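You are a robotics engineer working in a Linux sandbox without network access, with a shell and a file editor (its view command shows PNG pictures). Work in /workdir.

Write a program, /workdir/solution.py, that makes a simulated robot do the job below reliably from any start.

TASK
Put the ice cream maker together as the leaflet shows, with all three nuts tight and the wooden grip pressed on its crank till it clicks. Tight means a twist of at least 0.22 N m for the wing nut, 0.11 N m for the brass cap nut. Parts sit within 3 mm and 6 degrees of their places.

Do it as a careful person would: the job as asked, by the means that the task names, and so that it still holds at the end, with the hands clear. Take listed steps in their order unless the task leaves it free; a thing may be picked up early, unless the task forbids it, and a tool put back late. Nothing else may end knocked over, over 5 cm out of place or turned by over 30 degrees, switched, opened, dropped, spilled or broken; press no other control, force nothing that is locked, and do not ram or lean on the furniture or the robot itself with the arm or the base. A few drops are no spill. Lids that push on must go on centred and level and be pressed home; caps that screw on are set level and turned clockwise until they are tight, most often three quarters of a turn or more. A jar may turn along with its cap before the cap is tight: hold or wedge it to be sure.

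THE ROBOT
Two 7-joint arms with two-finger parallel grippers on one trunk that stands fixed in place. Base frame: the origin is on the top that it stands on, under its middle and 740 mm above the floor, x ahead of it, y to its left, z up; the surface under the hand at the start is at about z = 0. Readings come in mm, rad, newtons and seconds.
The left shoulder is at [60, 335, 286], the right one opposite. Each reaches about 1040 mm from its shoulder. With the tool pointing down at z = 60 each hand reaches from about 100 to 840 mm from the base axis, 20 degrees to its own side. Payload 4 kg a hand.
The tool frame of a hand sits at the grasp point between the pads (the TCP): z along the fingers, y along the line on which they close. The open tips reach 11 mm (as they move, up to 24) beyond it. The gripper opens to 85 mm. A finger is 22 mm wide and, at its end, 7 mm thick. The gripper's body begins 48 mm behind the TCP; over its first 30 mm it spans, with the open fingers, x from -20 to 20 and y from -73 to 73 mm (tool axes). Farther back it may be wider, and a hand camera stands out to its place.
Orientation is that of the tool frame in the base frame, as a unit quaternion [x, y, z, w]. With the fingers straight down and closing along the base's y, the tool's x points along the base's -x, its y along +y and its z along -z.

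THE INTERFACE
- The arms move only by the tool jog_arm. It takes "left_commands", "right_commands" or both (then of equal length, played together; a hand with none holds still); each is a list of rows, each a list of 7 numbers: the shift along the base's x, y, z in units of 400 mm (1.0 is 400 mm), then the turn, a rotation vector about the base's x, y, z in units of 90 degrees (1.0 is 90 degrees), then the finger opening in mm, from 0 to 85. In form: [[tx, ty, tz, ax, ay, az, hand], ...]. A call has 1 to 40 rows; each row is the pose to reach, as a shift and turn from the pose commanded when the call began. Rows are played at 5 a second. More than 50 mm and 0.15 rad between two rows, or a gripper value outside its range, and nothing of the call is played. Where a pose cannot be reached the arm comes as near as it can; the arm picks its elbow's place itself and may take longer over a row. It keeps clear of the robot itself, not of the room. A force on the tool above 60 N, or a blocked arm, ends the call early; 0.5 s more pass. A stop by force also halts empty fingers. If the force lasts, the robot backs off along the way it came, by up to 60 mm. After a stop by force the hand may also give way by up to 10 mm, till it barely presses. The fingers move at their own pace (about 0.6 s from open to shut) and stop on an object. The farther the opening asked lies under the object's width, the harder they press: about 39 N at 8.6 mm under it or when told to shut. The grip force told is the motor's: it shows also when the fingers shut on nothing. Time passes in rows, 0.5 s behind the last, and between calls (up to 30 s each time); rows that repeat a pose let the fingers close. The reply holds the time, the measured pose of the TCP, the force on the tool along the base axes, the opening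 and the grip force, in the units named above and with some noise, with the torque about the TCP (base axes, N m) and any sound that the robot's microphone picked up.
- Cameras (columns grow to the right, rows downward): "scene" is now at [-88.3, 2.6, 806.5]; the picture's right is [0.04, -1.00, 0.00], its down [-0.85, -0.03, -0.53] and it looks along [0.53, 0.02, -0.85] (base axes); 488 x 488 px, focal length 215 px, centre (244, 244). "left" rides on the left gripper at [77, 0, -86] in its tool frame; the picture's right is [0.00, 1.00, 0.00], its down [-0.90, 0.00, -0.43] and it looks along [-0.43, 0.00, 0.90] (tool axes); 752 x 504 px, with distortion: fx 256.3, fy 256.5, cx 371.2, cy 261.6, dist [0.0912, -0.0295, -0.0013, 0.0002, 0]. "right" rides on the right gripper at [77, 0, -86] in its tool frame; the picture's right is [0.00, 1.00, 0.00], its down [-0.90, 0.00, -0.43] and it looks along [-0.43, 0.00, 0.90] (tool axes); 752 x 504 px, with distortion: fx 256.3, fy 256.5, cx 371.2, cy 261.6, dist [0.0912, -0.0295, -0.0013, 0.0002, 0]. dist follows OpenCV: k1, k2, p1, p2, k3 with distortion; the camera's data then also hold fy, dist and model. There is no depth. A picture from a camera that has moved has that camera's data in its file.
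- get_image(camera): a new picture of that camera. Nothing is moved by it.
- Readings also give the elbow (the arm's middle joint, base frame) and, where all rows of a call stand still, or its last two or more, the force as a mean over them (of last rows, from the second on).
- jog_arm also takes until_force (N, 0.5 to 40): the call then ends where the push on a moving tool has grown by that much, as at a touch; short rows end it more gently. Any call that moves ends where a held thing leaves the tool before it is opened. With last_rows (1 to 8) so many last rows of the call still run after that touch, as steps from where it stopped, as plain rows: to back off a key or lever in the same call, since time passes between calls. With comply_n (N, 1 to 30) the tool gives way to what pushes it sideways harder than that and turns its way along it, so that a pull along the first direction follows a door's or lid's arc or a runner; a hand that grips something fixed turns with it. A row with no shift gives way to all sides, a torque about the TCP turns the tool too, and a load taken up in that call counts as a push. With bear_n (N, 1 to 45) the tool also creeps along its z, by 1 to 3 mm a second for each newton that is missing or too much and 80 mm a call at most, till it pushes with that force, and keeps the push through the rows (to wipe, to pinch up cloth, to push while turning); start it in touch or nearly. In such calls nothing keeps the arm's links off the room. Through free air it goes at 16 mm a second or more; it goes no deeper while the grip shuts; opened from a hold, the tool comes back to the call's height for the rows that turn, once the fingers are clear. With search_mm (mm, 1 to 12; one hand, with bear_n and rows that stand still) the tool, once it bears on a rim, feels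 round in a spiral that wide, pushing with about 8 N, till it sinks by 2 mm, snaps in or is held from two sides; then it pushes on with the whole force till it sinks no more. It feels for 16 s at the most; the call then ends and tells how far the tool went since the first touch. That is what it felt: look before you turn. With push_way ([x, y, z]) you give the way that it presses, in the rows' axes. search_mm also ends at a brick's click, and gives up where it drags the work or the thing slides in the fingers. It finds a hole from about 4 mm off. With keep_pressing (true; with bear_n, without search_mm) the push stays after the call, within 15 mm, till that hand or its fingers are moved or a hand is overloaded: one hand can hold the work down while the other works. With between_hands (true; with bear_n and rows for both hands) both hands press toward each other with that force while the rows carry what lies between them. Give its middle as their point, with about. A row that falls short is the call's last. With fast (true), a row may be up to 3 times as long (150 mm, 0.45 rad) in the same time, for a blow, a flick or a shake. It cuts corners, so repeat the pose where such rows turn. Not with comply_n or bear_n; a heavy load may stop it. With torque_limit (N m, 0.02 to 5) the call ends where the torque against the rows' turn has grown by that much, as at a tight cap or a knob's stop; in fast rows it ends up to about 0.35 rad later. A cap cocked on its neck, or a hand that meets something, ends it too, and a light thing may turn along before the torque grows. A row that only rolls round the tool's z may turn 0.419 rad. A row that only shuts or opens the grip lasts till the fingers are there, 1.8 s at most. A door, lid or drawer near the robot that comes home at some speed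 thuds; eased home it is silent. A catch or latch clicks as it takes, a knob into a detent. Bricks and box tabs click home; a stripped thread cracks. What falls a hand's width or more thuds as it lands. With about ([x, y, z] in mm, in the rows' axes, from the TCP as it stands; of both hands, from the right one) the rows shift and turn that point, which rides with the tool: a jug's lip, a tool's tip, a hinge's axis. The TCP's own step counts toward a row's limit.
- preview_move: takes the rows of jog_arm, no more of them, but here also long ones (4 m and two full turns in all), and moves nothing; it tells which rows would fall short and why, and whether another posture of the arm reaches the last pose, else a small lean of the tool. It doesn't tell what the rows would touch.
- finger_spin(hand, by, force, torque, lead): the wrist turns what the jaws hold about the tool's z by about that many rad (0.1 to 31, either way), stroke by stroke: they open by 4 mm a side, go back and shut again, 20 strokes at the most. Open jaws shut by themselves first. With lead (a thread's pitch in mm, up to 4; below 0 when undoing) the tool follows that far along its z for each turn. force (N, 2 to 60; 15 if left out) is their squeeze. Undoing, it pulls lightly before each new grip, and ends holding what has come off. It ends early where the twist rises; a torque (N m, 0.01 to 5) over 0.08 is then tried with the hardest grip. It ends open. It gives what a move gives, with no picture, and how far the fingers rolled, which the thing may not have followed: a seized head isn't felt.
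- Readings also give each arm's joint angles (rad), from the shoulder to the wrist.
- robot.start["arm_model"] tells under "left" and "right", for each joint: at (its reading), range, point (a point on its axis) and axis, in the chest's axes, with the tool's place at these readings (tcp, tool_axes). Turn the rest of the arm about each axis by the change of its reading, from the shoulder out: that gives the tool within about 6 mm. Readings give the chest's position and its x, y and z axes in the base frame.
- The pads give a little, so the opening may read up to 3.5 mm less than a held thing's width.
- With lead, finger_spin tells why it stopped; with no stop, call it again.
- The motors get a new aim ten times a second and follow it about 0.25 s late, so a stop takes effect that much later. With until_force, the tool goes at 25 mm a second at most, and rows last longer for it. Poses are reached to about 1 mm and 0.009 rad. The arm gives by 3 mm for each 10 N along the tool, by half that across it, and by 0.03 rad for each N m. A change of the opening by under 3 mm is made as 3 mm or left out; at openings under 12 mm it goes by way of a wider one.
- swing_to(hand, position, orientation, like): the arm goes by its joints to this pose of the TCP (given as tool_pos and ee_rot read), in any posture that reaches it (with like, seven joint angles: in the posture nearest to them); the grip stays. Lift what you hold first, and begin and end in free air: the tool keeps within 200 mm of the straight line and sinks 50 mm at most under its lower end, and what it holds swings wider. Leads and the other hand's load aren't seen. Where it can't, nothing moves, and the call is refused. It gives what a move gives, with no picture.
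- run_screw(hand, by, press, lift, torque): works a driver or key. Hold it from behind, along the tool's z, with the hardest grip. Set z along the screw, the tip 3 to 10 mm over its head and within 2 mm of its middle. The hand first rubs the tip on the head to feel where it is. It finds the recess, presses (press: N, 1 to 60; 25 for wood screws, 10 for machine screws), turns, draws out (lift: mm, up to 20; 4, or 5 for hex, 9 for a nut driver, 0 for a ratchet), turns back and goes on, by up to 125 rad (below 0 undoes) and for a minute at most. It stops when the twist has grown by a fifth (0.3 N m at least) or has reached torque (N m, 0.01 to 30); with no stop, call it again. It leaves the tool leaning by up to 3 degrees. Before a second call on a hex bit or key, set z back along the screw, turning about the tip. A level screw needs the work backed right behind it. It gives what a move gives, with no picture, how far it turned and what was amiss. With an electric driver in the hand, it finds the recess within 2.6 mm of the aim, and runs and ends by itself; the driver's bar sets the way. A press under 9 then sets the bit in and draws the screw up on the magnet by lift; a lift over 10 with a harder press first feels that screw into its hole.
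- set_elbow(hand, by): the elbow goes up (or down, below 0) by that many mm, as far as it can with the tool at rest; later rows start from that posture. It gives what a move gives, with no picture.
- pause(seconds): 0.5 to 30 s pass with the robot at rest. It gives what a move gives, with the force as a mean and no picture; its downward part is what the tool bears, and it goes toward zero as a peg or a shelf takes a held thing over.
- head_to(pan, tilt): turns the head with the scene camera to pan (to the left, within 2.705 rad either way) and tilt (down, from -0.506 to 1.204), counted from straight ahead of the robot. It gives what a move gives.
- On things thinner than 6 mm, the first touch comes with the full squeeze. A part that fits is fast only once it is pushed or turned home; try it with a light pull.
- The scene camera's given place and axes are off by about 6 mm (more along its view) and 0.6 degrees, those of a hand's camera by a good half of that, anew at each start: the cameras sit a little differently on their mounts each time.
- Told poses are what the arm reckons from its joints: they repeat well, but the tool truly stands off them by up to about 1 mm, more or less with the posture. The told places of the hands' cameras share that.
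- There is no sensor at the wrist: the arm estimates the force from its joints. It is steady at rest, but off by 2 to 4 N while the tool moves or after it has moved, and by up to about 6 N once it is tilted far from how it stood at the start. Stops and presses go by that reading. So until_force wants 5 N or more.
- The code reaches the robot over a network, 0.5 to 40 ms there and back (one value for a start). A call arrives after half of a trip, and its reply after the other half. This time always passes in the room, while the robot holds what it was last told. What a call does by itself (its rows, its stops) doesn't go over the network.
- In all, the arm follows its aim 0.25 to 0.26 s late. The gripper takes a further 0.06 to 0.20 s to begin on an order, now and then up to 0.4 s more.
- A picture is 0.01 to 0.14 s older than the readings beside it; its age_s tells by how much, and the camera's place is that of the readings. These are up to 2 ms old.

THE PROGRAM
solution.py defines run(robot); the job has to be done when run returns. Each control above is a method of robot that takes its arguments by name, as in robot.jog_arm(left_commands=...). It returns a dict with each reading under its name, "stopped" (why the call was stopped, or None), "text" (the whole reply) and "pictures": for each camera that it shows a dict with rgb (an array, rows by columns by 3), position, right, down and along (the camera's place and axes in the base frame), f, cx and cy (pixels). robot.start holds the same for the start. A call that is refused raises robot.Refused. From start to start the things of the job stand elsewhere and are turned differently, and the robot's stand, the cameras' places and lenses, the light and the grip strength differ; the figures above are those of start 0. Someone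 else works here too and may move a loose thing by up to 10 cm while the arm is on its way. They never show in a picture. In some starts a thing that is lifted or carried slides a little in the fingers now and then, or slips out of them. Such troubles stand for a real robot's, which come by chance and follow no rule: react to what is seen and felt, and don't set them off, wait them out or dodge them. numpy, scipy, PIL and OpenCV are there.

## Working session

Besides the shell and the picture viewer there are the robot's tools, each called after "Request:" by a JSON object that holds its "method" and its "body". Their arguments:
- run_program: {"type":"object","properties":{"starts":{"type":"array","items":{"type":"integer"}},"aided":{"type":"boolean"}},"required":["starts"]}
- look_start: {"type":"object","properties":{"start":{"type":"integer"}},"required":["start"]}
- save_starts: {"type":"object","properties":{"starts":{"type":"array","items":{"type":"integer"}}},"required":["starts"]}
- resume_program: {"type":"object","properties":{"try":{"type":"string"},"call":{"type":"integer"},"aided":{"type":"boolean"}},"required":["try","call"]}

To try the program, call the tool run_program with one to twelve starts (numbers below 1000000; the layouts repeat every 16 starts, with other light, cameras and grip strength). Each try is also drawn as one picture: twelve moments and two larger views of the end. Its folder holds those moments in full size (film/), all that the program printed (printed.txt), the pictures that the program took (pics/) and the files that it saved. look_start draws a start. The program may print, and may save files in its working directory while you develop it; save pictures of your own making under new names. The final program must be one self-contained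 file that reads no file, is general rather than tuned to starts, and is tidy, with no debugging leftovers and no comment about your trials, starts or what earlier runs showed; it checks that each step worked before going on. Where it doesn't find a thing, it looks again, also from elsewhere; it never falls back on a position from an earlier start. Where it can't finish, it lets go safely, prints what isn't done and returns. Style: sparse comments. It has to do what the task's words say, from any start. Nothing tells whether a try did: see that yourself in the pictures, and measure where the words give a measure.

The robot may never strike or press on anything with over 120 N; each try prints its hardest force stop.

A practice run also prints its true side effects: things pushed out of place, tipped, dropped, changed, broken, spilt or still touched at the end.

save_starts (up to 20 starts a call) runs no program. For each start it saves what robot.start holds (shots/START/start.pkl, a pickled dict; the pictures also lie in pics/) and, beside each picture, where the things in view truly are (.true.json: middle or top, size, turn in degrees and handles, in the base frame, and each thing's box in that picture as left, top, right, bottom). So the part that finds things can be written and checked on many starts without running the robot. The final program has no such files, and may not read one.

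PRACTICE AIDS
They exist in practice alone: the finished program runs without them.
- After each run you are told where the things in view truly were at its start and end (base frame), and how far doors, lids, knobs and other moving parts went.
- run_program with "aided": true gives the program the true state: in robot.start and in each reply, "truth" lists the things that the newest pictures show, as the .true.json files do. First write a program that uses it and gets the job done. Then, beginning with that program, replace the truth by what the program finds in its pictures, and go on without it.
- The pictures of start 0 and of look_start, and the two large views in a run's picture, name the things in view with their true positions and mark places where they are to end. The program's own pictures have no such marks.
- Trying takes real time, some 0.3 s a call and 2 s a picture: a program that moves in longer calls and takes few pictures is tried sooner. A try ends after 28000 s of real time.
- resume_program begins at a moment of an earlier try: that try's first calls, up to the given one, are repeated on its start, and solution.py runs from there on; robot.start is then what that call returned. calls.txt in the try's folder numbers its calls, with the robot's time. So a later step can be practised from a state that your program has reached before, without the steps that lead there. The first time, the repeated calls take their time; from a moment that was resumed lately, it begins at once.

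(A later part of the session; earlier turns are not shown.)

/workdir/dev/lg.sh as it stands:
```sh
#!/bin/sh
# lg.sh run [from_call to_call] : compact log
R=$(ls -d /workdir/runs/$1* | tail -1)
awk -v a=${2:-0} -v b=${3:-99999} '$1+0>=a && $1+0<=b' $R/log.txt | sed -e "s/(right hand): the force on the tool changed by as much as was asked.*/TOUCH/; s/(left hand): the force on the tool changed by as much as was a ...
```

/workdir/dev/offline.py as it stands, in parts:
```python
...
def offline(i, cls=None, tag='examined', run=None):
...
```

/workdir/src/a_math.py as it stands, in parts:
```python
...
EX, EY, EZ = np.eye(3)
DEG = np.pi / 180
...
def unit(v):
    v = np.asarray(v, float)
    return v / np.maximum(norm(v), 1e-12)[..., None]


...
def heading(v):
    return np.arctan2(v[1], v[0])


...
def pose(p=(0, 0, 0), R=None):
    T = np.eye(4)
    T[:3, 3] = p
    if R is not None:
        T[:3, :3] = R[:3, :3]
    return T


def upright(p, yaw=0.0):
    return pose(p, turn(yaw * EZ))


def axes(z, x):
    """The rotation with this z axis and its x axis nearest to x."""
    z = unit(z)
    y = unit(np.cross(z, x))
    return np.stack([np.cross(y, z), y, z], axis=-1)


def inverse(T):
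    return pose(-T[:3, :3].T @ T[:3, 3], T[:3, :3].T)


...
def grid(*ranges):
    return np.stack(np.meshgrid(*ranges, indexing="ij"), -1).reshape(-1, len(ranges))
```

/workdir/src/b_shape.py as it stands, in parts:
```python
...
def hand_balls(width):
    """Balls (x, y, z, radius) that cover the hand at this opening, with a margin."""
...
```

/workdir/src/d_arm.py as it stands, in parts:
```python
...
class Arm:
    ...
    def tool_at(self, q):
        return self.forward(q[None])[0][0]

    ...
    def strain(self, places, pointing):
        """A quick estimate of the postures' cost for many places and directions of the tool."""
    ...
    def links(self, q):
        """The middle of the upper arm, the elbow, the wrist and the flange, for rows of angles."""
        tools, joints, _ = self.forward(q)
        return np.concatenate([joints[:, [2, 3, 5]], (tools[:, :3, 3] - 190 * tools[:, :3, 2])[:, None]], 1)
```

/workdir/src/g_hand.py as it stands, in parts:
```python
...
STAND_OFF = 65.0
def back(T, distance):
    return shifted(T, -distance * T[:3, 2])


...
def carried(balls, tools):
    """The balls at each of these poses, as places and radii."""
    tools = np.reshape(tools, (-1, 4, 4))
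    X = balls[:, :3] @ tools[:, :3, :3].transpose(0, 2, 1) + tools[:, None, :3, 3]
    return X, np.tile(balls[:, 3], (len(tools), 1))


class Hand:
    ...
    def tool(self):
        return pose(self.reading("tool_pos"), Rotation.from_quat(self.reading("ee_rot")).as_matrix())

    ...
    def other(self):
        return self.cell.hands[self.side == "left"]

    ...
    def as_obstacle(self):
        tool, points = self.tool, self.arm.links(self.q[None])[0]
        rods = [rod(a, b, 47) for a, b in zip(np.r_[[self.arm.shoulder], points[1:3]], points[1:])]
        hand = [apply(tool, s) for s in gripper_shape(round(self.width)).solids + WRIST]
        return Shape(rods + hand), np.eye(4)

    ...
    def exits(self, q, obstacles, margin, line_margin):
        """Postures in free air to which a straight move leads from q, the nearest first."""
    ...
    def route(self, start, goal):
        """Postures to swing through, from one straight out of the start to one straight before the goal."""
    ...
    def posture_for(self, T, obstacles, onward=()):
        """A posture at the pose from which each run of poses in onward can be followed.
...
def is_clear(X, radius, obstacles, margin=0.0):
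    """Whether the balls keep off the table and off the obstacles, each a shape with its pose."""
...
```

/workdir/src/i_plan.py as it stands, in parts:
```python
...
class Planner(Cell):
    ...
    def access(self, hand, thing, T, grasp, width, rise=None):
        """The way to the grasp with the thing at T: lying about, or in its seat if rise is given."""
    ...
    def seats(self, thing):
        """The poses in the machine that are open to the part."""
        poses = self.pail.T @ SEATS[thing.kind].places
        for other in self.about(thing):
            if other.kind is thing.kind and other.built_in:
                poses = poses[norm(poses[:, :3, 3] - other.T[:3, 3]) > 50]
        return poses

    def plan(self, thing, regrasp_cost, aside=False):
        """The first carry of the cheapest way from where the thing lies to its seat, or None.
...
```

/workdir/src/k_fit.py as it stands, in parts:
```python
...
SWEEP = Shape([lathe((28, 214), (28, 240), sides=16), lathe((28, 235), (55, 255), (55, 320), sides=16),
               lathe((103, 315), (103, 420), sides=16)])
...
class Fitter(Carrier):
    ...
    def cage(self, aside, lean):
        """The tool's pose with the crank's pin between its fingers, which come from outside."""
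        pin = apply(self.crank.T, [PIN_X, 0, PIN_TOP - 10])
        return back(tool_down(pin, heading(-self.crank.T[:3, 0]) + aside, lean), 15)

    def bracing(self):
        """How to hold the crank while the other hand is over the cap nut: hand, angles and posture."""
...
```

```bash
cd /workdir && X='jog_arm|finger_spin' W=175 sh dev/lg.sh 060_start196 34 420
```

```text
 34 125s study pail -> [2] [ 266.3 -102.4 0.2] z[-0.001 0.002 1. ] yaw 45.4 like 0.83 0.82 
 34 125s STATE s0 call 34
 34 125s ===== 1 putting the can in
 37 129s study can -> [1] [104.3 156.3 8.1] z[ 0.001 -0.003 1. ] yaw -179.1 like 0.89 
 40 138s study can -> [2] [104.3 156.6 8.3] z[ 0.005 -0.002 1. ] yaw -179.1 like 0.87 0.86 
 40 138s plan can -> [5] right cost 0.3 lean 0/0 pinch [ 47.6 12.8 135. ] w2 at [-0. 0. 12.8] final 
 47 155s close_in can -> True low -0.0 
 52 161s check_hold TROUBLE the can slipped out of the fingers
 52 161s pick TROUBLE the can slipped out of the fingers
 52 161s !!!!! TROUBLE the can slipped out of the fingers
 52 161s free -> None 
 52 161s free -> None 
 57 176s study pail -> [1] [ 266.1 -100.3 0.1] z[ 0. -0.002 1. ] yaw 45.4 like 0.81 
 61 181s study pail -> [2] [ 266.3 -100.6 0.1] z[ 0. -0.001 1. ] yaw 45.4 like 0.81 0.83 
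 61 181s locate pail -> True [ 266.4 -101.1 0.1] z[0.001 0.001 1. ] yaw 45.2 sup 0.94 like 0.83 
 61 181s find_pail -> None [ 266.4 -101.1 0.1] z[0.001 0.001 1. ] yaw 45.2 
 76 219s SWING [0.759, -0.026, -0.305, 1.808, 0.131, 1.463, -2.241] [1.08, -0.03, 0.0, 1.82, 0.14, 1.47, -2.26] [220. 120. 335.]
 84 246s survey -> [7] (5.1s)
 87 262s study can -> [1] [102.7 154.2 8.1] z[0.002 0.001 1. ] yaw -176.2 like 0.90 
 90 273s study can -> [2] [101.3 154.1 8.2] z[0.005 0.001 1. ] yaw -176.2 like 0.90 0.84 
 90 273s plan can -> [5] right cost 0.2 lean 0/-0 pinch [-42.7 24.6 135. ] w2 at [ 0. 0. 12.8] final 
 97 291s close_in can -> True low 0.0 
102 298s check_hold -> . can pinch at [-0.3 0.3 12.9] axis [-0.001 -0.012 -1. ] w 3.2 sup 0.91 
102 298s pick can -> True 
108 308s check_hold -> . can pinch at [-0.2 0.6 12.9] axis [-0.001 -0.009 -1. ] w 3.2 sup 0.93 
108 308s locate pail -> True [ 266.2 -101.2 0.1] z[0.002 0. 1. ] yaw 45.4 sup 0.93 like 0.87 
108 308s find_pail -> None [ 266.2 -101.2 0.1] z[0.002 0. 1. ] yaw 45.4 
114 327s feed -> [ 266.3 -101.2 16.1] z[0.002 0. 1. ] yaw -134.6 held at [ 266.2 -101.1 16.3] z[0.006 0.003 1. ] yaw -135.0 
118 331s locate can -> True [ 266.7 -101.1 16.1] z[ 0.001 -0. 1. ] yaw -135.0 sup 0.97 like 0.81 
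118 331s STATE s1 call 118
118 331s ===== 2 putting the dasher in
124 343s study dasher -> [1] [174.1 47.2 45.3] z[-0.961 0.266 -0.082] yaw -109.3 like 0.72 
128 354s study dasher -> [2] [174.2 47.5 45.7] z[-0.96 0.265 -0.086] yaw -109.5 like 0.73 0.74 
128 354s plan dasher -> [5] right cost 6.0 lean 36/10 pinch [ 0. 0. 167.] w10 at [-0. 0. 11.9] final 
129 357s pick TROUBLE no free way for the right arm
129 357s !!!!! TROUBLE no free way for the right arm
129 357s free -> None 
129 357s free -> None 
133 374s study pail -> [1] [ 266. -101.8 0.1] z[ 0. -0.001 1. ] yaw 45.4 like 0.89 
136 381s study pail -> [2] [ 266.1 -102.3 0.1] z[-0.001 0.001 1. ] yaw 45.4 like 0.89 0.85 
136 381s locate pail -> True [ 266.3 -103.1 0.2] z[-0.001 0.003 1. ] yaw 45.5 sup 0.94 like 0.85 
136 381s find_pail -> None [ 266.3 -103.1 0.2] z[-0.001 0.003 1. ] yaw 45.5 
140 387s study dasher -> [1] [174.1 47.2 45.2] z[-0.961 0.265 -0.081] yaw -109.3 like 0.71 
144 398s study dasher -> [2] [174.2 47.5 45.6] z[-0.96 0.265 -0.086] yaw -109.6 like 0.75 0.73 
144 398s plan dasher -> [5] right cost 7.2 lean 36/10 pinch [ 0. 0. 167.] w10 at [-0. 0. 11.9] final 
145 400s pick TROUBLE no free way for the right arm
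145 400s !!!!! TROUBLE no free way for the right arm
145 400s free -> None 
145 400s free -> None 
149 416s study pail -> [1] [ 266.1 -101.7 0.1] z[ 0. -0.001 1. ] yaw 45.4 like 0.87 
152 423s study pail -> [2] [ 266.2 -102.1 0.1] z[-0.001 0.001 1. ] yaw 45.4 like 0.88 0.84 
152 423s locate pail -> True [ 266.2 -102.6 0.2] z[-0.001 0.002 1. ] yaw 45.6 sup 0.93 like 0.84 
152 423s find_pail -> None [ 266.2 -102.6 0.2] z[-0.001 0.002 1. ] yaw 45.6 
156 430s study dasher -> [1] [174.2 47.2 45.1] z[-0.961 0.265 -0.081] yaw -109.3 like 0.72 
160 440s study dasher -> [2] [174.2 47.5 45.9] z[-0.96 0.266 -0.089] yaw -109.7 like 0.72 0.74 
160 440s plan dasher -> [5] right cost 8.4 lean 36/10 pinch [ 0. 0. 167.] w10 at [-0. 0. 11.9] final 
161 443s pick TROUBLE no free way for the right arm
161 443s !!!!! TROUBLE no free way for the right arm
161 443s free -> None 
161 443s free -> None 
165 459s study pail -> [1] [ 265.9 -101.6 0.1] z[ 0. -0.001 1. ] yaw 45.4 like 0.87 
168 466s study pail -> [2] [ 265.9 -102.1 0.1] z[-0.001 0.001 1. ] yaw 45.4 like 0.87 0.84 
168 466s locate pail -> True [ 266. -103. 0.2] z[-0.001 0.003 1. ] yaw 45.6 sup 0.94 like 0.84 
168 466s find_pail -> None [ 266. -103. 0.2] z[-0.001 0.003 1. ] yaw 45.6 
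172 472s study dasher -> [1] [174.2 47.1 45.1] z[-0.961 0.265 -0.08 ] yaw -109.2 like 0.69 
176 483s study dasher -> [2] [174.2 47.5 45.8] z[-0.96 0.265 -0.088] yaw -109.7 like 0.70 0.74 
176 483s plan dasher -> [5] left cost 8.6 lean 36/10 pinch [ 0. 0. 167.] w10 at [-0. 0. 11.9] final 
190 513s close_in dasher -> True low 0.2 
195 519s check_hold -> . dasher pinch at [ 0.2 0. 12.1] axis [-0.862 0.001 -0.507] w 9.7 sup 0.90 
195 519s pick dasher -> True (2.0s)
195 519s !!!!! TROUBLE no free way for the left arm
198 525s check_hold -> . dasher pinch at [ 0.2 0. 12.1] axis [-0.862 0.001 -0.507] w 9.7 sup 0.92 
198 525s free TROUBLE no free way for the left arm
201 530s check_hold -> . dasher pinch at [ 0.2 0. 12.2] axis [-0.862 0.001 -0.507] w 9.7 sup 0.91 
203 538s REFUSED swing_to it found no way there; nothing moved
208 546s check_hold -> . dasher pinch at [ 0.5 0.1 12.2] axis [-0.862 0.001 -0.507] w 9.7 sup 0.85 
213 556s free -> None (4.0s)
213 556s free -> None 
218 567s study pail -> [1] [ 266.4 -101.9 0.1] z[-0.001 -0.001 1. ] yaw 45.3 like 0.88 
222 587s study pail -> [2] [ 266.3 -102.3 0.1] z[-0.001 0.001 1. ] yaw 45.4 like 0.89 0.83 
222 587s locate pail -> True [ 266.2 -102.9 0.2] z[-0.001 0.003 1. ] yaw 45.5 sup 0.95 like 0.85 
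222 587s find_pail -> None [ 266.2 -102.9 0.2] z[-0.001 0.003 1. ] yaw 45.5 
226 592s study dasher -> [1] [335.6 126.4 32.9] z[ 0.702 -0.712 0. ] yaw 44.6 like 0.65 
231 605s study dasher -> [2] [335.8 127.5 33.4] z[ 0.7 -0.714 -0.004] yaw 44.2 like 0.60 0.71 
231 605s plan dasher -> [5] right cost 4.3 lean 33/-15 pinch [ 0. 0. 167.] w10 at [-0. -0. 11.9] final 
238 614s close_in dasher -> True low 0.2 
243 620s check_hold -> . dasher pinch at [ 0. 0.1 12.2] axis [-0.861 0. -0.508] w 9.7 sup 0.89 
243 620s pick dasher -> True (1.6s)
244 623s REFUSED swing_to it found no way there; nothing moved
250 637s check_hold -> . dasher pinch at [ 0.6 0.2 12.3] axis [-0.86 0.003 -0.51 ] w 9.7 sup 0.88 
250 637s locate pail -> True [ 265.9 -101.3 0.1] z[-0.001 0. 1. ] yaw 45.7 sup 0.87 like 0.75 
250 637s find_pail -> None [ 265.9 -101.3 0.1] z[-0.001 0. 1. ] yaw 45.7 
250 637s locate can -> False [ 266.3 -101.1 16. ] z[-0.002 -0. 1. ] yaw -134.7 sup 0.00 like 0.00 
256 649s feed -> [ 266.2 -101.2 19.6] z[-0.001 0. 1. ] yaw -44.3 held at [ 266.4 -102. 131.9] z[0. 0.005 1. ] yaw -44.3 
259 655s feed -> [ 266.2 -101.2 19.6] z[-0.001 0. 1. ] yaw -44.3 held at [ 265.3 -101.8 36.8] z[0. 0.005 1. ] yaw -44.3 
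264 663s feed -> [ 266.2 -101.2 19.6] z[-0.001 0. 1. ] yaw -44.3 held at [ 266.5 -100.6 19.4] z[-0.005 -0.001 1. ] yaw -44.1 
268 667s locate dasher -> True [ 269.7 -101.8 19.6] z[-0.069 0.012 0.998] yaw -44.2 sup 0.80 like 0.70 
268 667s STATE s2 call 268
268 667s ===== 3 pressing the lid on
274 676s study lid -> [1] [ 483. -262.9 8. ] yaw 0.1 like 0.94 
277 681s study lid -> [2] [ 481.9 -262.7 8.1] z[-0.001 -0.001 1. ] yaw 0.1 like 0.94 0.87 
277 681s plan lid -> [5] right cost 0.8 lean 8/0 pinch [ 0. 0. 19.] w29 at [-0. 0. 17.6] final 
284 696s close_in lid -> True low 0.3 
289 703s check_hold -> . lid pinch at [-0. 0.2 17.7] axis [-0.129 0.003 -0.992] w 27.7 sup 0.90 
289 703s pick lid -> True 
295 713s check_hold -> . lid pinch at [ 0.3 -0.2 17.6] axis [-0.13 -0.002 -0.991] w 27.7 sup 0.85 
295 713s find_pail -> None [ 266.7 -101.3 0.1] z[-0.001 0. 1. ] yaw 45.7 
295 713s locate can -> True [ 267.1 -101.2 16. ] z[-0.002 -0.001 1. ] yaw -134.7 sup 0.96 like 0.77 
295 713s locate dasher -> True [ 264.6 -100.3 19.5] z[-0.041 0.012 0.999] yaw -43.6 sup 0.74 like 0.52 
299 724s feed -> [256.2 -97.9 153.1] z[-0.001 0. 1. ] yaw -44.3 held at [256.3 -97. 198.1] z[ 0.004 -0.002 1. ] yaw -44.4 
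305 733s feed -> [ 267. -101.3 153.1] z[-0.001 0. 1. ] yaw -44.3 held at [ 267.1 -101.6 153.9] z[0.003 0.004 1. ] yaw -44.4 
310 740s locate lid -> True [ 267.8 -101.7 153.1] yaw -44.4 sup 0.92 like 0.88 
310 740s STATE s3 call 310
310 740s ===== 4 putting the frame on
316 751s study frame -> [1] [ 677.8 -250.1 18.1] z[-0. -0.001 1. ] yaw 45.7 like 0.93 
319 760s study frame -> [2] [ 677.1 -250.4 18.2] z[-0.001 -0.002 1. ] yaw 45.8 like 0.91 0.93 
319 760s plan frame -> [5] right cost 0.2 lean 6/-0 pinch [ 0. 0. 13.] w35 at [-0. 0. 14.5] final 
324 769s close_in frame -> True low 10.3 
329 776s check_hold -> . frame pinch at [ 0.1 0.1 14.3] axis [ 0.103 0.001 -0.995] w 33.1 sup 0.92 
329 776s pick frame -> True 
335 788s check_hold -> . frame pinch at [-0.2 -0. 14.3] axis [ 0.103 -0.004 -0.995] w 33.1 sup 0.92 
335 788s locate pail -> True [ 266.2 -101.1 0.1] z[-0.001 -0.001 1. ] yaw 45.4 sup 0.93 like 0.79 
335 788s find_pail -> None [ 266.2 -101.1 0.1] z[-0.001 -0.001 1. ] yaw 45.4 
335 788s locate lid -> True [ 266.9 -103.5 153.2] z[-0.001 -0.001 1. ] yaw -44.7 sup 0.77 like 0.74 
341 799s feed -> [ 266.9 -103.5 181.1] z[-0.001 -0.001 1. ] yaw -134.6 held at [ 266.6 -102.9 219.1] z[ 0. -0.004 1. ] yaw -134.6 
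346 809s feed -> [ 265.9 -101.3 181.1] z[-0.001 -0.001 1. ] yaw -134.6 held at [ 266.2 -101.3 181.5] z[-0.001 0.003 1. ] yaw -135.0 
350 813s locate frame -> True [ 266.1 -101.4 181.2] z[-0.001 -0.001 1. ] yaw -134.9 sup 0.89 like 0.86 
350 813s STATE s4 call 350
350 813s ===== 5 tightening wing nut 1
356 828s study wing nut -> [1] [531.5 28.4 8.5] z[ 0.74 0.673 -0. ] yaw 132.3 like 0.83 
359 835s study wing nut -> [2] [531.3 28.5 8.5] z[0.746 0.666 0. ] yaw 131.8 like 0.79 0.83 
359 835s plan wing nut -> [5] left cost 5.5 lean 45/0 pinch [ 0. 0. 17.] w38 at [-6.5 0. 18.6] [ 500. -255. 8.] yaw 0.0 
369 861s close_in wing nut -> True low -0.2 
375 869s check_hold -> . wing nut pinch at [-7.2 -0.2 18.6] axis [-0.715 -0. -0.699] w 38.9 sup 0.87 
375 869s pick wing nut -> True 
376 871s REFUSED swing_to it found no way there; nothing moved
377 877s SWING [0.747, 0.899, 0.192, 1.21, -0.944, 0.953, -1.044] [0.71, 0.87, 0.09, 1.42, -1.25, 0.71, -1.3] [ 500. -237. 133.]
378 882s swing_to l {} [501.1, -220.2, 143.0] F [-0.1, -0.7, -0.8] Mz -0.09 w 0.0 stopped (left hand): the held thing left the tool; the commanded pose is now the measured one
378 882s !!!!! TROUBLE the left arm did not get there (stopped (left hand): the held thing left the tool; the commanded pose is now the measured one)
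381 884s check_hold TROUBLE the wing nut slipped out of the fingers
381 884s free TROUBLE the wing nut slipped out of the fingers
381 884s free -> None 
381 884s free -> None 
385 890s study pail -> [1] [ 266.6 -101.7 0. ] yaw 45.4 like 0.93 
388 896s study pail -> [2] [ 266.7 -101.5 0.1] z[0.001 0.001 1. ] yaw 45.4 like 0.93 0.91 
388 896s locate frame -> True [ 267.2 -100.8 181.1] z[0.001 0. 1. ] yaw -134.9 sup 0.92 like 0.90 
388 896s find_pail -> None [ 267.2 -100.8 0. ] yaw 45.1 
412 952s survey -> [7] (7.1s)
415 967s study wing nut -> [1] [ 510.1 -237.2 23.9] z[ 0.583 0.546 -0.602] yaw 133.1 like 0.85 
418 974s study wing nut -> [2] [ 509.9 -237.3 23.9] z[ 0.586 0.543 -0.602] yaw 132.8 like 0.85 0.81 
418 974s plan wing nut -> [5] right cost 9.3 lean 0/-0 pinch [ 0. 0. 17.] w38 at [-6.5 0. 18.6] [ 503.1 -266.6 16.5] z[-0.259 0.966 0. ] yaw -165.0 
```

```bash
cd /workdir && X='jog_arm|finger_spin|study pail|locate frame|find_pail|free ->' W=175 sh dev/lg.sh 060_start196 419 1000 | head -120
```

```text
427 988s close_in wing nut -> True low 0.0 
432 995s check_hold -> . wing nut pinch at [-7.9 0.2 18.7] axis [0.803 0.012 0.595] w 38.9 sup 0.88 
432 995s pick wing nut -> True 
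437 1004s check_hold -> . wing nut pinch at [-7.5 0.2 18.7] axis [0.806 0.021 0.591] w 38.9 sup 0.90 
446 1018s study wing nut -> [1] [ 503.8 -266.2 16.6] z[-0.253 0.967 -0. ] yaw -165.3 like 0.84 
449 1028s study wing nut -> [2] [ 503.7 -266.4 16.6] z[-0.25 0.968 -0. ] yaw -165.5 like 0.85 0.71 (1.6s)
449 1028s plan wing nut -> [5] right cost 5.8 lean 30/-0 pinch [ 0. 0. 17.] w38 at [ 3.5 0. 18.6] [ 500. -255. 8.] yaw -165.0 
457 1040s close_in wing nut -> True low 0.0 
462 1046s check_hold -> . wing nut pinch at [ 3.5 -0. 18.9] axis [ 0.872 0.012 -0.49 ] w 38.9 sup 0.84 
462 1046s pick wing nut -> True 
468 1056s check_hold -> . wing nut pinch at [ 3.1 0.1 18.9] axis [ 0.863 0.028 -0.505] w 38.9 sup 0.82 
479 1072s study wing nut -> [1] [ 499.3 -256.6 8. ] yaw -163.8 like 0.83 
482 1082s study wing nut -> [2] [ 499.2 -256.8 8. ] yaw -163.4 like 0.82 0.76 (1.5s)
482 1082s plan wing nut -> [5] right cost 0.0 lean 0/0 pinch [0. 0. 9.] w17 at [ 0. 0. 18.3] final 
491 1094s close_in wing nut -> True low 0.0 
496 1101s check_hold -> . wing nut pinch at [-0.5 0. 18.2] axis [ 0.013 0.002 -1. ] w 16.6 sup 0.76 
496 1101s pick wing nut -> True 
502 1113s check_hold -> . wing nut pinch at [-0.7 -0. 18.1] axis [ 0.011 -0.001 -1. ] w 16.6 sup 0.81 
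502 1113s pin_top -> . [343.4 -23. 207. ] from [-1. 0.2 0. ] eye [ -0.2 0.9 137.7] 
506 1121s feed -> [343.4 -23. 200.6] yaw -14.9 held at [343.5 -22.7 200.6] z[-0.002 -0.001 1. ] yaw -15.0 
510 1125s locate wing nut -> True [343.5 -22.6 200.6] yaw -15.0 sup 0.83 like 0.81 
514 1128s locate wing nut -> True [343.5 -22.5 200.6] yaw -15.0 sup 0.85 like 0.83 
572 1354s screw wing nut -> None 
576 1358s locate wing nut -> True [345.3 -23.3 193. ] yaw -51.6 sup 0.82 like 0.79 
576 1358s STATE s5 call 576
576 1358s ===== 6 tightening wing nut 2
582 1367s study wing nut -> [1] [508.7 143.2 8.6] z[-0.962 0.273 -0. ] yaw -105.9 like 0.85 
585 1374s study wing nut -> [2] [508.6 143. 8.6] z[-0.962 0.274 -0. ] yaw -105.9 like 0.85 0.69 (2.0s)
585 1374s plan wing nut -> [5] right cost 6.1 lean 45/-0 pinch [ 0. 0. 17.] w38 at [-6.5 0. 18.6] [ 500. -255. 8.] yaw -165.0 
595 1390s close_in wing nut -> True low 0.0 
601 1398s check_hold TROUBLE the wing nut slipped out of the fingers
601 1398s pick TROUBLE the wing nut slipped out of the fingers
601 1398s !!!!! TROUBLE the wing nut slipped out of the fingers
633 1480s survey -> [7] (9.0s)
636 1494s study wing nut -> [1] [421. 66.4 8.5] z[ 0.949 -0.315 -0. ] yaw 71.7 like 0.87 
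639 1503s study wing nut -> [2] [421.2 66.6 8.6] z[ 0.946 -0.324 -0.001] yaw 71.1 like 0.81 0.66 (1.7s)
639 1503s plan wing nut -> [5] right cost 6.2 lean 30/0 pinch [ 0. 0. 17.] w38 at [ 3.5 0. 18.6] [ 500. -255. 8.] yaw -165.0 
648 1531s close_in wing nut -> True low -0.0 
653 1538s check_hold TROUBLE the wing nut slipped out of the fingers
653 1538s pick TROUBLE the wing nut slipped out of the fingers
653 1538s !!!!! TROUBLE the wing nut slipped out of the fingers
685 1616s survey -> [7] (8.0s)
688 1631s study wing nut -> [1] [427.7 66.8 8.5] z[ 0.884 -0.468 -0. ] yaw 62.1 like 0.86 
691 1638s study wing nut -> [2] [427.9 66.5 8.6] z[ 0.883 -0.47 -0.001] yaw 62.0 like 0.79 0.71 (1.6s)
691 1638s plan wing nut -> [5] left cost 6.8 lean 30/0 pinch [ 0. 0. 17.] w38 at [ 3.5 0. 18.6] [ 500. -255. 8.] yaw 0.0 
698 1647s close_in wing nut -> True low 0.0 
703 1654s check_hold -> . wing nut pinch at [ 3.1 0. 18.1] axis [ 0.869 0.002 -0.495] w 38.9 sup 0.84 
703 1654s pick wing nut -> True 
708 1666s check_hold -> . wing nut pinch at [ 2.9 -0. 18.1] axis [ 0.869 0.003 -0.494] w 38.9 sup 0.91 
719 1686s study wing nut -> [1] [ 499.9 -255.8 8. ] yaw -0.8 like 0.84 
722 1695s study wing nut -> [2] [ 500. -255.8 8. ] yaw -0.9 like 0.84 0.84 
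722 1695s plan wing nut -> [5] right cost 1.0 lean 0/0 pinch [0. 0. 9.] w17 at [ 0. 0. 18.3] final 
733 1726s close_in wing nut -> True low 0.0 
738 1733s check_hold -> . wing nut pinch at [-0.3 0.1 17.7] axis [-0.04 0.004 -0.999] w 16.9 sup 0.84 
738 1733s pick wing nut -> True 
744 1742s check_hold -> . wing nut pinch at [-0.5 0.1 17.7] axis [-0.036 0.011 -0.999] w 16.9 sup 0.77 
744 1742s pin_top -> . [ 188.5 -178.3 207. ] from [ 0. -1.2 0. ] eye [ 0.8 -0.9 132.3] 
750 1752s feed -> [ 188.5 -178.3 200.6] yaw 43.8 held at [ 188.6 -178.6 201.2] z[0.002 0.003 1. ] yaw 43.6 
754 1756s locate wing nut -> True [ 189.3 -178.9 200.6] yaw 43.5 sup 0.85 like 0.83 
758 1759s locate wing nut -> True [ 189.2 -179. 200.6] yaw 43.3 sup 0.83 like 0.80 
821 2008s screw wing nut -> None 
825 2012s locate wing nut -> True [ 187.2 -178.2 193. ] yaw -156.3 sup 0.75 like 0.63 
825 2012s STATE s6 call 825
825 2012s ===== 7 putting the crank on
831 2022s study crank -> [1] [ 596.1 -191.1 8. ] yaw 131.3 like 0.85 
834 2028s study crank -> [2] [ 595.5 -190.8 8. ] yaw 131.2 like 0.84 0.59 
834 2028s plan crank -> [5] right cost 0.7 lean 0/-0 pinch [0. 0. 7.] w22 at [ 0. 0. 19.6] final 
841 2044s close_in crank -> True low -0.0 
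846 2051s check_hold -> . crank pinch at [ 0.1 0. 19.7] axis [ 0.028 0. -1. ] w 22.0 sup 0.94 
846 2051s pick crank -> True 
852 2059s check_hold -> . crank pinch at [ 0.1 0. 19.7] axis [ 0.026 -0.001 -1. ] w 22.0 sup 0.93 
852 2059s pin_top -> . [ 266.6 -101.8 226.5] from [ 0. -0.5 0. ] eye [ 26.5 -24. 181.7] 
856 2068s feed -> [ 266.6 -101.8 204. ] yaw 134.0 held at [ 266.5 -101.6 220.1] z[ 0.006 -0.001 1. ] yaw 133.8 
861 2076s feed -> [ 266.6 -101.8 204. ] yaw 134.0 held at [ 267.2 -101.1 204.2] z[-0. -0. 1.] yaw 134.3 
866 2081s locate crank -> True [ 266.9 -101. 204. ] z[-0.092 0.093 0.991] yaw 134.7 sup 0.88 like 0.82 
866 2081s STATE s7 call 866
866 2081s ===== 8 tightening the cap nut
872 2091s study cap nut -> [1] [563.5 -74. 8.5] z[ 0.04 -0.01 0.999] yaw 0.6 like 0.76 (1.5s)
875 2099s study cap nut -> [2] [563.2 -73.4 9.1] z[ 0.038 -0.086 0.996] yaw 0.6 like 0.77 0.75 (2.5s)
875 2099s plan cap nut -> [5] right cost 0.1 lean 5/1 pinch [ 0. 0. 10.] w24 at [ 0. 0. 18.] final 
884 2118s close_in cap nut -> True low -0.8 
889 2125s check_hold -> . cap nut pinch at [ 1.1 -0. 18.1] axis [ 0.168 0.007 -0.986] w 23.8 sup 0.90 
889 2125s pick cap nut -> True 
895 2132s check_hold -> . cap nut pinch at [ 1.1 0. 18. ] axis [ 0.166 0.005 -0.986] w 23.8 sup 0.89 
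895 2132s pin_top -> . [ 265.7 -101.2 226.5] from [-0.8 0.2 0. ] eye [ 0.4 0.2 150.3] 
899 2140s feed -> [ 265.7 -101.2 222. ] yaw 58.9 held at [ 266.1 -101.1 222.5] z[-0.002 0.003 1. ] yaw 58.8 
903 2144s locate cap nut -> True [ 266.6 -100.8 222. ] yaw 58.8 sup 0.89 like 0.79 
903 2144s bracing -> [3] right [ 0. 55.] 
908 2155s locate cap nut -> True [ 266.3 -100.6 222. ] yaw 58.8 sup 0.86 like 0.77 
913 2167s REFUSED swing_to it found no way there; nothing moved
914 2170s REFUSED swing_to it found no way there; nothing moved
914 2170s REFUSED swing_to it found no way there; nothing moved
914 2170s REFUSED swing_to it found no way there; nothing moved
914 2170s REFUSED swing_to it found no way there; nothing moved
915 2171s REFUSED swing_to it found no way there; nothing moved
918 2173s !!!!! TROUBLE the right hand did not get there (out of reach)
931 2199s bracing -> [3] right [ 0. 55.] 
935 2203s locate cap nut -> True [ 266.2 -101.2 222. ] yaw 58.8 sup 0.90 like 0.80 
939 2213s REFUSED swing_to it found no way there; nothing moved
940 2216s REFUSED swing_to it found no way there; nothing moved
940 2216s REFUSED swing_to it found no way there; nothing moved
940 2216s REFUSED swing_to it found no way there; nothing moved
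940 2216s REFUSED swing_to it found no way there; nothing moved
941 2217s REFUSED swing_to it found no way there; nothing moved
944 2220s !!!!! TROUBLE the right hand did not get there (out of reach)
957 2245s bracing -> [3] right [ 0. 55.] 
961 2249s locate cap nut -> True [ 266.3 -101. 222. ] yaw 58.8 sup 0.90 like 0.80 
965 2259s REFUSED swing_to it found no way there; nothing moved
966 2262s REFUSED swing_to it found no way there; nothing moved
966 2262s REFUSED swing_to it found no way there; nothing moved
966 2262s REFUSED swing_to it found no way there; nothing moved
966 2262s REFUSED swing_to it found no way there; nothing moved
969 2265s REFUSED swing_to it found no way there; nothing moved
972 2267s !!!!! TROUBLE the right hand did not get there (out of reach)
984 2293s bracing -> [3] right [ 0. 55.] 
988 2298s locate cap nut -> True [ 266. -100.8 222. ] yaw 58.9 sup 0.90 like 0.80 
992 2308s REFUSED swing_to it found no way there; nothing moved
993 2311s REFUSED swing_to it found no way there; nothing moved
993 2311s REFUSED swing_to it found no way there; nothing moved
993 2311s REFUSED swing_to it found no way there; nothing moved
```

```bash
cd /workdir && awk '$1+0>=903 && $1+0<=931' runs/060_start196/log.txt | cut -c1-250; awk '$1+0>=908 && $1+0<=919' runs/060_start196/calls.txt | cut -c1-420; cat src/d_arm.py; cd runs/060_start196; python3 -c "
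import glob;print(sorted(glob.glob('film/*'))[-4:])"
```

```text
903 2144s locate cap nut -> True [ 266.6 -100.8  222. ] z[-0. -0.  1.] yaw 58.8 sup 0.89 like 0.79 
903 2144s bracing -> [3] right [ 0. 55.] 
908 2155s locate cap nut -> True [ 266.3 -100.6  222. ] z[-0. -0.  1.] yaw 58.8 sup 0.86 like 0.77 
910 2159s      jog_arm l {'until_force': 8} [266.6, -100.6, 249.6] F [-0.6, 0.0, -0.3] Mz 0.01 w 46.4   
913 2167s REFUSED swing_to it found no way there; nothing moved
914 2170s REFUSED swing_to it found no way there; nothing moved
914 2170s REFUSED swing_to it found no way there; nothing moved
914 2170s REFUSED swing_to it found no way there; nothing moved
914 2170s REFUSED swing_to it found no way there; nothing moved
915 2171s      jog_arm r {} [53.2, 140.5, 798.1] F [1.0, -2.3, 3.3] Mz 0.51 w 30.2   {'right hand out of reach, approached as far as the arm can': "row 2 (row 2: the arm would meet the robot's body; short by 10.0 mm and 0.017 rad)"}
915 2171s REFUSED swing_to it found no way there; nothing moved
916 2172s      jog_arm r {} [52.9, 140.7, 797.9] F [1.2, -2.2, 3.1] Mz 0.52 w 30.2   {'right hand out of reach, approached as far as the arm can': "row 1 (row 1: the arm would meet the robot's body; short by 29.0 mm and 0.035 rad)"}
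917 2172s      jog_arm r {} [53.0, 140.6, 798.0] F [1.1, -2.4, 3.1] Mz 0.52 w 30.2   {'right hand out of reach, approached as far as the arm can': "row 1 (row 1: the arm would meet the robot's body; short by 29.0 mm and 0.035 rad)"}
918 2173s      jog_arm r {} [53.0, 140.6, 798.0] F [1.1, -2.3, 3.0] Mz 0.52 w 30.2   {'right hand out of reach, approached as far as the arm can': "row 1 (row 1: the arm would meet the robot's body; short by 29.0 mm and 0.035 rad)"}
918 2173s !!!!! TROUBLE the right hand did not get there (out of reach)
920 2176s free -> None  
920 2176s free -> None  
928 2193s study pail -> [1] [ 266.4 -103.     0.1] z[ 0.    -0.001  1.   ] yaw 44.2 like 0.92 
931 2199s study pail -> [2] [ 266.4 -102.7    0.3] z[0.003 0.002 1.   ] yaw 44.3 like 0.90 0.89 
931 2199s locate frame -> True [ 267.5 -101.2  181.5] z[ 0.002 -0.001  1.   ] yaw -136.0 sup 0.90 like 0.89 
931 2199s find_pail -> None [ 267.5 -101.2    0. ] z[0. 0. 1.] yaw 44.0 
931 2199s bracing -> [3] right [ 0. 55.] 
908 2154.9 s get_image
909 2155.9 s jog_arm
910 2158.9 s jog_arm
911 2160.4 s jog_arm
912 2164.2 s swing_to
913 2166.8 s swing_to
914 2169.8 s swing_to
915 2170.8 s jog_arm
916 2171.6 s jog_arm
917 2172.3 s jog_arm
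918 2173.1 s jog_arm
919 2174.4 s jog_arm

# ---------------------------------------------------------------- arms

def spin(axis, angles):
    return turn(np.multiply.outer(angles, axis))


def zyz(R):
    return (np.arctan2(R[:, 1, 2], R[:, 0, 2]), np.arccos(np.clip(R[:, 2, 2], -1, 1)),
            np.arctan2(R[:, 2, 1], -R[:, 2, 0]))


class Arm:
    """Kinematics of one arm, for choosing postures."""

    def __init__(self, model, chest):
        self.at = np.array(model["at"])
        self.point = np.array(model["point"]) + chest
        self.axis = unit(model["axis"])
        self.low, self.high = np.array(model["range"]).T
        self.tool = pose(np.array(model["tcp"]) + chest, np.array(model["tool_axes"]).T)
        tools, joints, ways = self.forward(np.zeros((1, 7)))
        self.rest = tools[0, :3, :3]
        self.sign = np.sign(ways[0].sum(1))
        self.shoulder = np.r_[joints[0, 0, :2], joints[0, 1, 2]]
        self.upper, self.fore, self.hand = np.diff(np.r_[joints[0, [1, 3, 5], 2], tools[0, 2, 3]])

    def forward(self, q):
        """Tool poses, joint places and joint axes for rows of joint angles."""
        R, t = np.tile(np.eye(3), (len(q), 1, 1)), np.zeros((len(q), 3))
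        joints, ways = [], []
        for i in range(7):
            joints.append(R @ self.point[i] + t)
            ways.append(R @ self.axis[i])
            R = R @ spin(self.axis[i], q[:, i] - self.at[i])
            t = joints[-1] - R @ self.point[i]
        T = np.tile(np.eye(4), (len(q), 1, 1))
        T[:, :3, :3], T[:, :3, 3] = R @ self.tool[:3, :3], R @ self.tool[:3, 3] + t
        return T, np.stack(joints, 1), np.stack(ways, 1)

    def tool_at(self, q):
        return self.forward(q[None])[0][0]

    def room(self, q):
        return np.minimum(q - self.low, self.high - q)

    def cost(self, q):
        """How near rows of joint angles are to limits and to stretched joints."""
        return (8 * np.sum(np.maximum(0.45 - self.room(q), 0) ** 2, 1) + 0.06 * np.sum(q[:, [0, 2, 4]] ** 2, 1)
                + 6 * np.maximum(0.7 - q[:, 3], 0) ** 2 + 4 * np.maximum(0.35 - np.abs(q[:, 5]), 0))

    def postures(self, T, swivels=np.arange(-75, 76, 15) * DEG):
        """Joint angles that reach the pose with the elbow up, each with a cost."""
        swivel, shoulder_flip, wrist_flip = grid(swivels, [0, 1], [0, 1]).T
        wrist = np.tile(T[:3, 3] - self.hand * T[:3, 2] - self.shoulder, (len(swivel), 1))
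        if not 215 < norm(wrist[0]) < self.upper + self.fore + 5:
            return np.zeros((0, 7)), np.zeros(0)
        for _ in range(3):
            d = np.minimum(norm(wrist), self.upper + self.fore - 0.5)[:, None]
            n = unit(wrist)
            up = unit(EZ - n * n[:, 2:])
            ahead = (d * d + self.upper ** 2 - self.fore ** 2) / (2 * d)
            out = np.cos(swivel)[:, None] * up + np.sin(swivel)[:, None] * np.cross(n, up)
            elbow = ahead * n + np.sqrt(np.maximum(self.upper ** 2 - ahead ** 2, 1)) * out
            e1, e2 = unit(elbow), unit(d * n - elbow)
            R = axes(e1, e2)
            bend = np.arccos(np.clip(np.sum(e1 * e2, 1), -1, 1))
            rest = (R @ spin(EY, bend)).transpose(0, 2, 1) @ T[:3, :3] @ self.rest.T
            q = np.stack([*zyz(R), bend, *zyz(rest)], 1)
            for first, flip in ((0, shoulder_flip), (4, wrist_flip)):
                q[:, [first, first + 2]] += np.pi * flip[:, None]
                q[:, first + 1] *= 1 - 2 * flip
            q = wrap(q * self.sign)
            error = self.forward(q)[0][:, :3, 3] - T[:3, 3]
            wrist = wrist - error
        good = (norm(error) < 4) & (self.room(q).min(1) > 0.04) & (q[:, 3] > 0.25)
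        cost = self.cost(q) + 0.8 * swivel ** 2 + 0.3 * wrist_flip
        order = np.flatnonzero(good)[np.argsort(cost[good])]
        return q[order], cost[order]

    def strain(self, places, pointing):
        """A quick estimate of the postures' cost for many places and directions of the tool."""
        wrist = places - self.hand * pointing - self.shoulder
        d = norm(wrist)[..., None]
        ahead = (d * d + self.upper ** 2 - self.fore ** 2) / (2 * d)
        n = wrist / d
        elbow = ahead * n + np.sqrt(np.maximum(self.upper ** 2 - ahead ** 2, 1)) * unit(EZ - n * n[..., 2:])
        bend = np.arccos(np.clip(np.sum(unit(wrist - elbow) * pointing, -1), -1, 1))
        d = d[..., 0]
        cost = ((d - 520) / 210) ** 4 + 12 * np.maximum(bend - 1.6, 0) ** 2 + 4 * np.maximum(0.35 - bend, 0)
        return np.where((d > 235) & (d < self.upper + self.fore - 6) & (bend < 2.45), cost, np.inf)

    def towards(self, q, T, stiff=300.0):
        """Moves the joints from q as near to the pose as they get; stiff weighs the angles."""
        far, angle = gap(T, self.tool_at(q))
        weight = np.repeat([1, stiff], 3)
        for k in [*range(int(far / 30 + angle / 0.2) + 1, 0, -1), 1, 1, 1]:
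            tools, joints, ways = self.forward(q[None])
            miss = np.r_[T[:3, 3] - tools[0, :3, 3], rotvec_of(T @ inverse(tools[0]))] * weight
            J = np.c_[np.cross(ways[0], tools[0, :3, 3] - joints[0]), ways[0]].T * weight[:, None]
            free = np.clip(self.room(q) / 0.3, 0.15, 1)
            step = free * (J.T @ np.linalg.solve(J * free @ J.T + 100 * np.eye(6), miss / k))
            q = np.clip(q + step / max(1, np.abs(step).max() / 0.3), self.low + 0.05, self.high - 0.05)
            q[3] = max(q[3], 0.25)
        return q

    def follow(self, q, T):
        """The posture that a straight move from q to the pose ends in, or None."""
        q = self.towards(q, T)
        far, angle = gap(T, self.tool_at(q))
        return q if far < 1 and angle < 0.01 else None

    def links(self, q):
        """The middle of the upper arm, the elbow, the wrist and the flange, for rows of angles."""
        tools, joints, _ = self.forward(q)
        return np.concatenate([joints[:, [2, 3, 5]], (tools[:, :3, 3] - 190 * tools[:, :3, 2])[:, None]], 1)
['film/08_1479s.png', 'film/09_1704s.png', 'film/10_2114s.png', 'film/11_2437s.png']
```

```bash
cd /workdir && python3 - <<'E'
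import cv2, numpy as np
a=cv2.imread('runs/060_start196/film/11_2437s.png'); b=cv2.imread('start0/pics/000_scene.png')
f=cv2.imread('runs/060_start196/film.png')
cv2.imwrite('/tmp/m.png',f)
E
cat > /tmp/t13.py <<'E'
exec(open('/workdir/dev/offline.py').read())
c=offline(20,Job,'s7','/workdir/runs/060_start196'); np.set_printoptions(precision=2,suppress=True)
c.cap.T=upright([266.6,-100.8,222],0); c.cap.built_in=True; c.crank.T=upright(c.crank.T[:3,3],heading(c.crank.T[:3,0]))
h,ang,q=c.bracing(); print(h.side,ang/DEG,q,h.arm.tool_at(q)[:3,3],h.arm.links(q[None])[0].round(),h.home)
obstacles = c.obstacles(c.crank)
for hand, angles in itertools.product(c.hands, grid(np.arange(-90, 91, 15) * DEG, np.array([45, 55, 65, 75]) * DEG)):
    T = c.cage(*angles)
    s1,s2 = hand.arm.strain(T[None, :3, 3], T[None, :3, 2])[0], hand.other.arm.strain(c.cap.T[None, :3, 3], -EZ[None])[0]
    balls = carried(hand_balls(30), [T, back(T, 40)]); cl=is_clear(*balls, [*obstacles, (SWEEP, c.pail.T)], 3)
    found = hand.posture_for(T, obstacles, ([back(T, STAND_OFF)],)) if cl else None
    if found: print(hand.side,angles/DEG,'%.1f %.1f cost %.1f'%(s1,s2,s1+s2+ angles[0] ** 2 + 2 * hand.outward * T[1, 2]),found[0], found[1])
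E
python3 /tmp/t13.py; grep -h bracing runs/05*/log.txt runs/060*/log.txt | awk '{print $6,$7,$8,$9}' | sort | uniq -c
```

```text
right [ 0. 55.] [ 1.69  0.62 -0.01  1.54  0.54  1.8   0.54] [174.87  -8.93 275.89] [[  58. -207.  457.]
 [  37.  -87.  628.]
 [  -3.  171.  454.]
 [  65.  102.  385.]] [ 0.9  -0.31  1.03  1.6   0.27  1.7   2.78]
right [-15.  55.] 0.2 0.0 cost 1.7 [1.76 0.69 0.4  1.59 0.34 1.66 0.64] [1.78 0.73 0.4  1.37 0.32 1.85 0.68]
right [ 0. 55.] 0.0 0.0 cost 1.2 [1.62 0.6  0.   1.73 0.58 1.62 0.5 ] [ 1.69  0.62 -0.01  1.54  0.54  1.8   0.54]
right [ 0. 65.] 0.2 0.0 cost 1.5 [ 1.42  0.76 -0.38  1.69  0.72  1.86  0.26] [ 1.54  0.79 -0.33  1.49  0.68  1.99  0.33]
      1 left [-45. 65.] 
      9 left [15. 75.] 
      7 left [30. 75.] 
      6 right [ 0. 55.]
```

View /tmp/m.png

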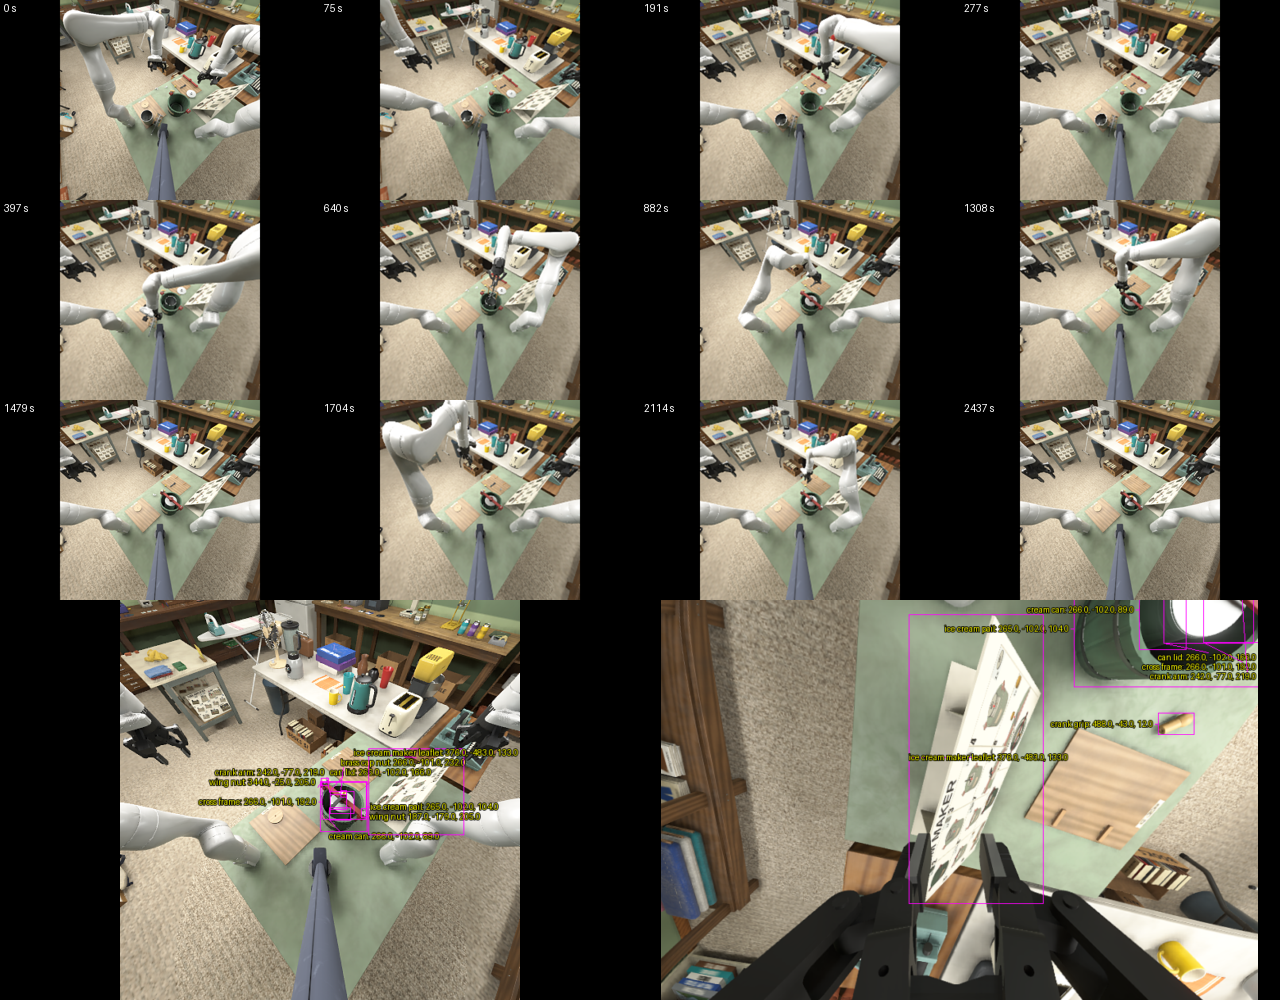

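```bash
cd /workdir && cat > /tmp/t14.py <<'E'
exec(open('/workdir/dev/offline.py').read())
np.set_printoptions(precision=2,suppress=True,linewidth=200)
for i in range(16,32):
    tr=json.load(open(glob.glob('/workdir/shots/%d/pics/*scene.true.json'%i)[0])); tr=tr if isinstance(tr,list) else tr['things']
    p=[t for t in tr if t['name']=='ice cream pail'][0]; print(i%16,p['centre'][:2],p['yaw'],end=' | ')
print()
c=offline(20,Job,'s1','/workdir/runs/060_start196')
c.dasher.T=pose([174.2,47.5,45.7],axes(unit([-0.96,0.265,-0.086]),c.dasher.T[:3,0]))
for rep in range(4):
    p=c.plan(c.dasher,3); h=p.hand; way=c.access(h,c.dasher,c.dasher.T,p.grasp,p.pinch.width)
    obstacles=[*c.obstacles(),h.other.as_obstacle()]
    c.reply[h.side+'_width']=way.opening
    print(h.side,p.cost,way.behind,way.tool[:3,3],h.arm.links(way.behind[None])[0].round().tolist(),[len(list(h.exits(way.behind,obstacles,m,l))) for m,l in ((40, 10), (20, 0), (20, -5))])
    t0=time.time()
    try: print('  route',len(h.route(h.home,way.behind)))
    except Trouble as e: print(' ',e,time.time()-t0)
    h.held,h.hold=c.dasher,inverse(p.grasp); T=c.dasher.T; c.dasher.T=None; obstacles=[*c.obstacles(),h.other.as_obstacle()]; c.reply[h.side+'_width']=10
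    print('  held',way.lift,[len(list(h.exits(way.above,obstacles,m,l))) for m,l in ((40, 10), (20, 0), (20, -5))])
    put=c.access(h,c.dasher,c.seats(c.dasher)[0],p.grasp,10,200)
    for S in c.seats(c.dasher):
        put=c.access(h,c.dasher,S,p.grasp,10,200)
        if put:
            try: print('  route',put.cost,put.above,len(h.route(way.above,put.above)))
            except Trouble as e: print(' ',put.cost,put.above,e,[len(list(h.exits(put.above,obstacles,m,l))) for m,l in ((40, 10), (20, 0), (20, -5))])
    h.held=None; c.dasher.T=T; c.dasher.failed_grasps.append((h,p.grasp))
E
python3 /tmp/t14.py
```

```text
0 [346.0, -64.0] 135.0 | 1 [346.0, -134.0] 135.0 | 2 [382.0, -28.0] 135.0 | 3 [276.0, -134.0] 135.0 | 4 [265.0, -101.0] -135.0 | 5 [393.0, -19.0] 132.0 | 6 [382.0, -28.0] 135.0 | 7 [346.0, -64.0] 135.0 | 8 [382.0, -28.0] 135.0 | 9 [382.0, -28.0] 135.0 | 10 [311.0, -170.0] 135.0 | 11 [315.0, -159.0] 135.0 | 12 [364.0, -68.0] -138.0 | 13 [382.0, -99.0] 135.0 | 14 [382.0, -28.0] 135.0 | 15 [382.0, -99.0] 135.0 | 
right 6.026674854350522 [ 2.3   1.01  0.63  1.29 -0.08  1.43 -2.  ] [ 7.74 95.42 40.95] [[-50.0, -189.0, 398.0], [-174.0, -58.0, 506.0], [-183.0, 210.0, 343.0], [-122.0, 173.0, 246.0]] [4, 5, 5]
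  no free way for the right arm 2.1295039653778076
  held [ 0.  0. 50.] [1, 3, 3]
  0.3966070128761144 [-0.13  0.03  0.01  2.07 -0.92  1.62 -0.91] no free way for the right arm [5, 5, 5]
right 7.226674854350522 [ 2.3   1.01  0.63  1.29 -0.08  1.43 -2.  ] [ 7.74 95.42 40.95] [[-50.0, -189.0, 398.0], [-174.0, -58.0, 506.0], [-183.0, 210.0, 343.0], [-122.0, 173.0, 246.0]] [4, 5, 5]
  no free way for the right arm 2.1364800930023193
  held [ 0.  0. 50.] [1, 3, 3]
  0.3966070128761144 [-0.13  0.03  0.01  2.07 -0.92  1.62 -0.91] no free way for the right arm [5, 5, 5]
right 8.426674854350521 [ 2.3   1.01  0.63  1.29 -0.08  1.43 -2.  ] [ 7.74 95.42 40.95] [[-50.0, -189.0, 398.0], [-174.0, -58.0, 506.0], [-183.0, 210.0, 343.0], [-122.0, 173.0, 246.0]] [4, 5, 5]
  no free way for the right arm 2.104278326034546
  held [ 0.  0. 50.] [1, 3, 3]
  0.3966070128761144 [-0.13  0.03  0.01  2.07 -0.92  1.62 -0.91] no free way for the right arm [5, 5, 5]
left 8.680644263506764 [ 2.3   0.59 -0.51  2.41  0.97  0.97  2.84] [ 7.74 95.42 40.95] [[-9.0, 235.0, 461.0], [-89.0, 153.0, 637.0], [-183.0, 210.0, 342.0], [-122.0, 173.0, 246.0]] [4, 5, 5]
  route 3
  held [ 0.  0. 50.] [4, 4, 4]
  route 0.9800457984862474 [ 1.46  0.56 -0.38  1.36  1.08  1.85  1.  ] 3
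  route 1.0785281021442272 [ 0.48  0.77 -0.37  0.98 -0.68  1.93 -1.18] 3
```

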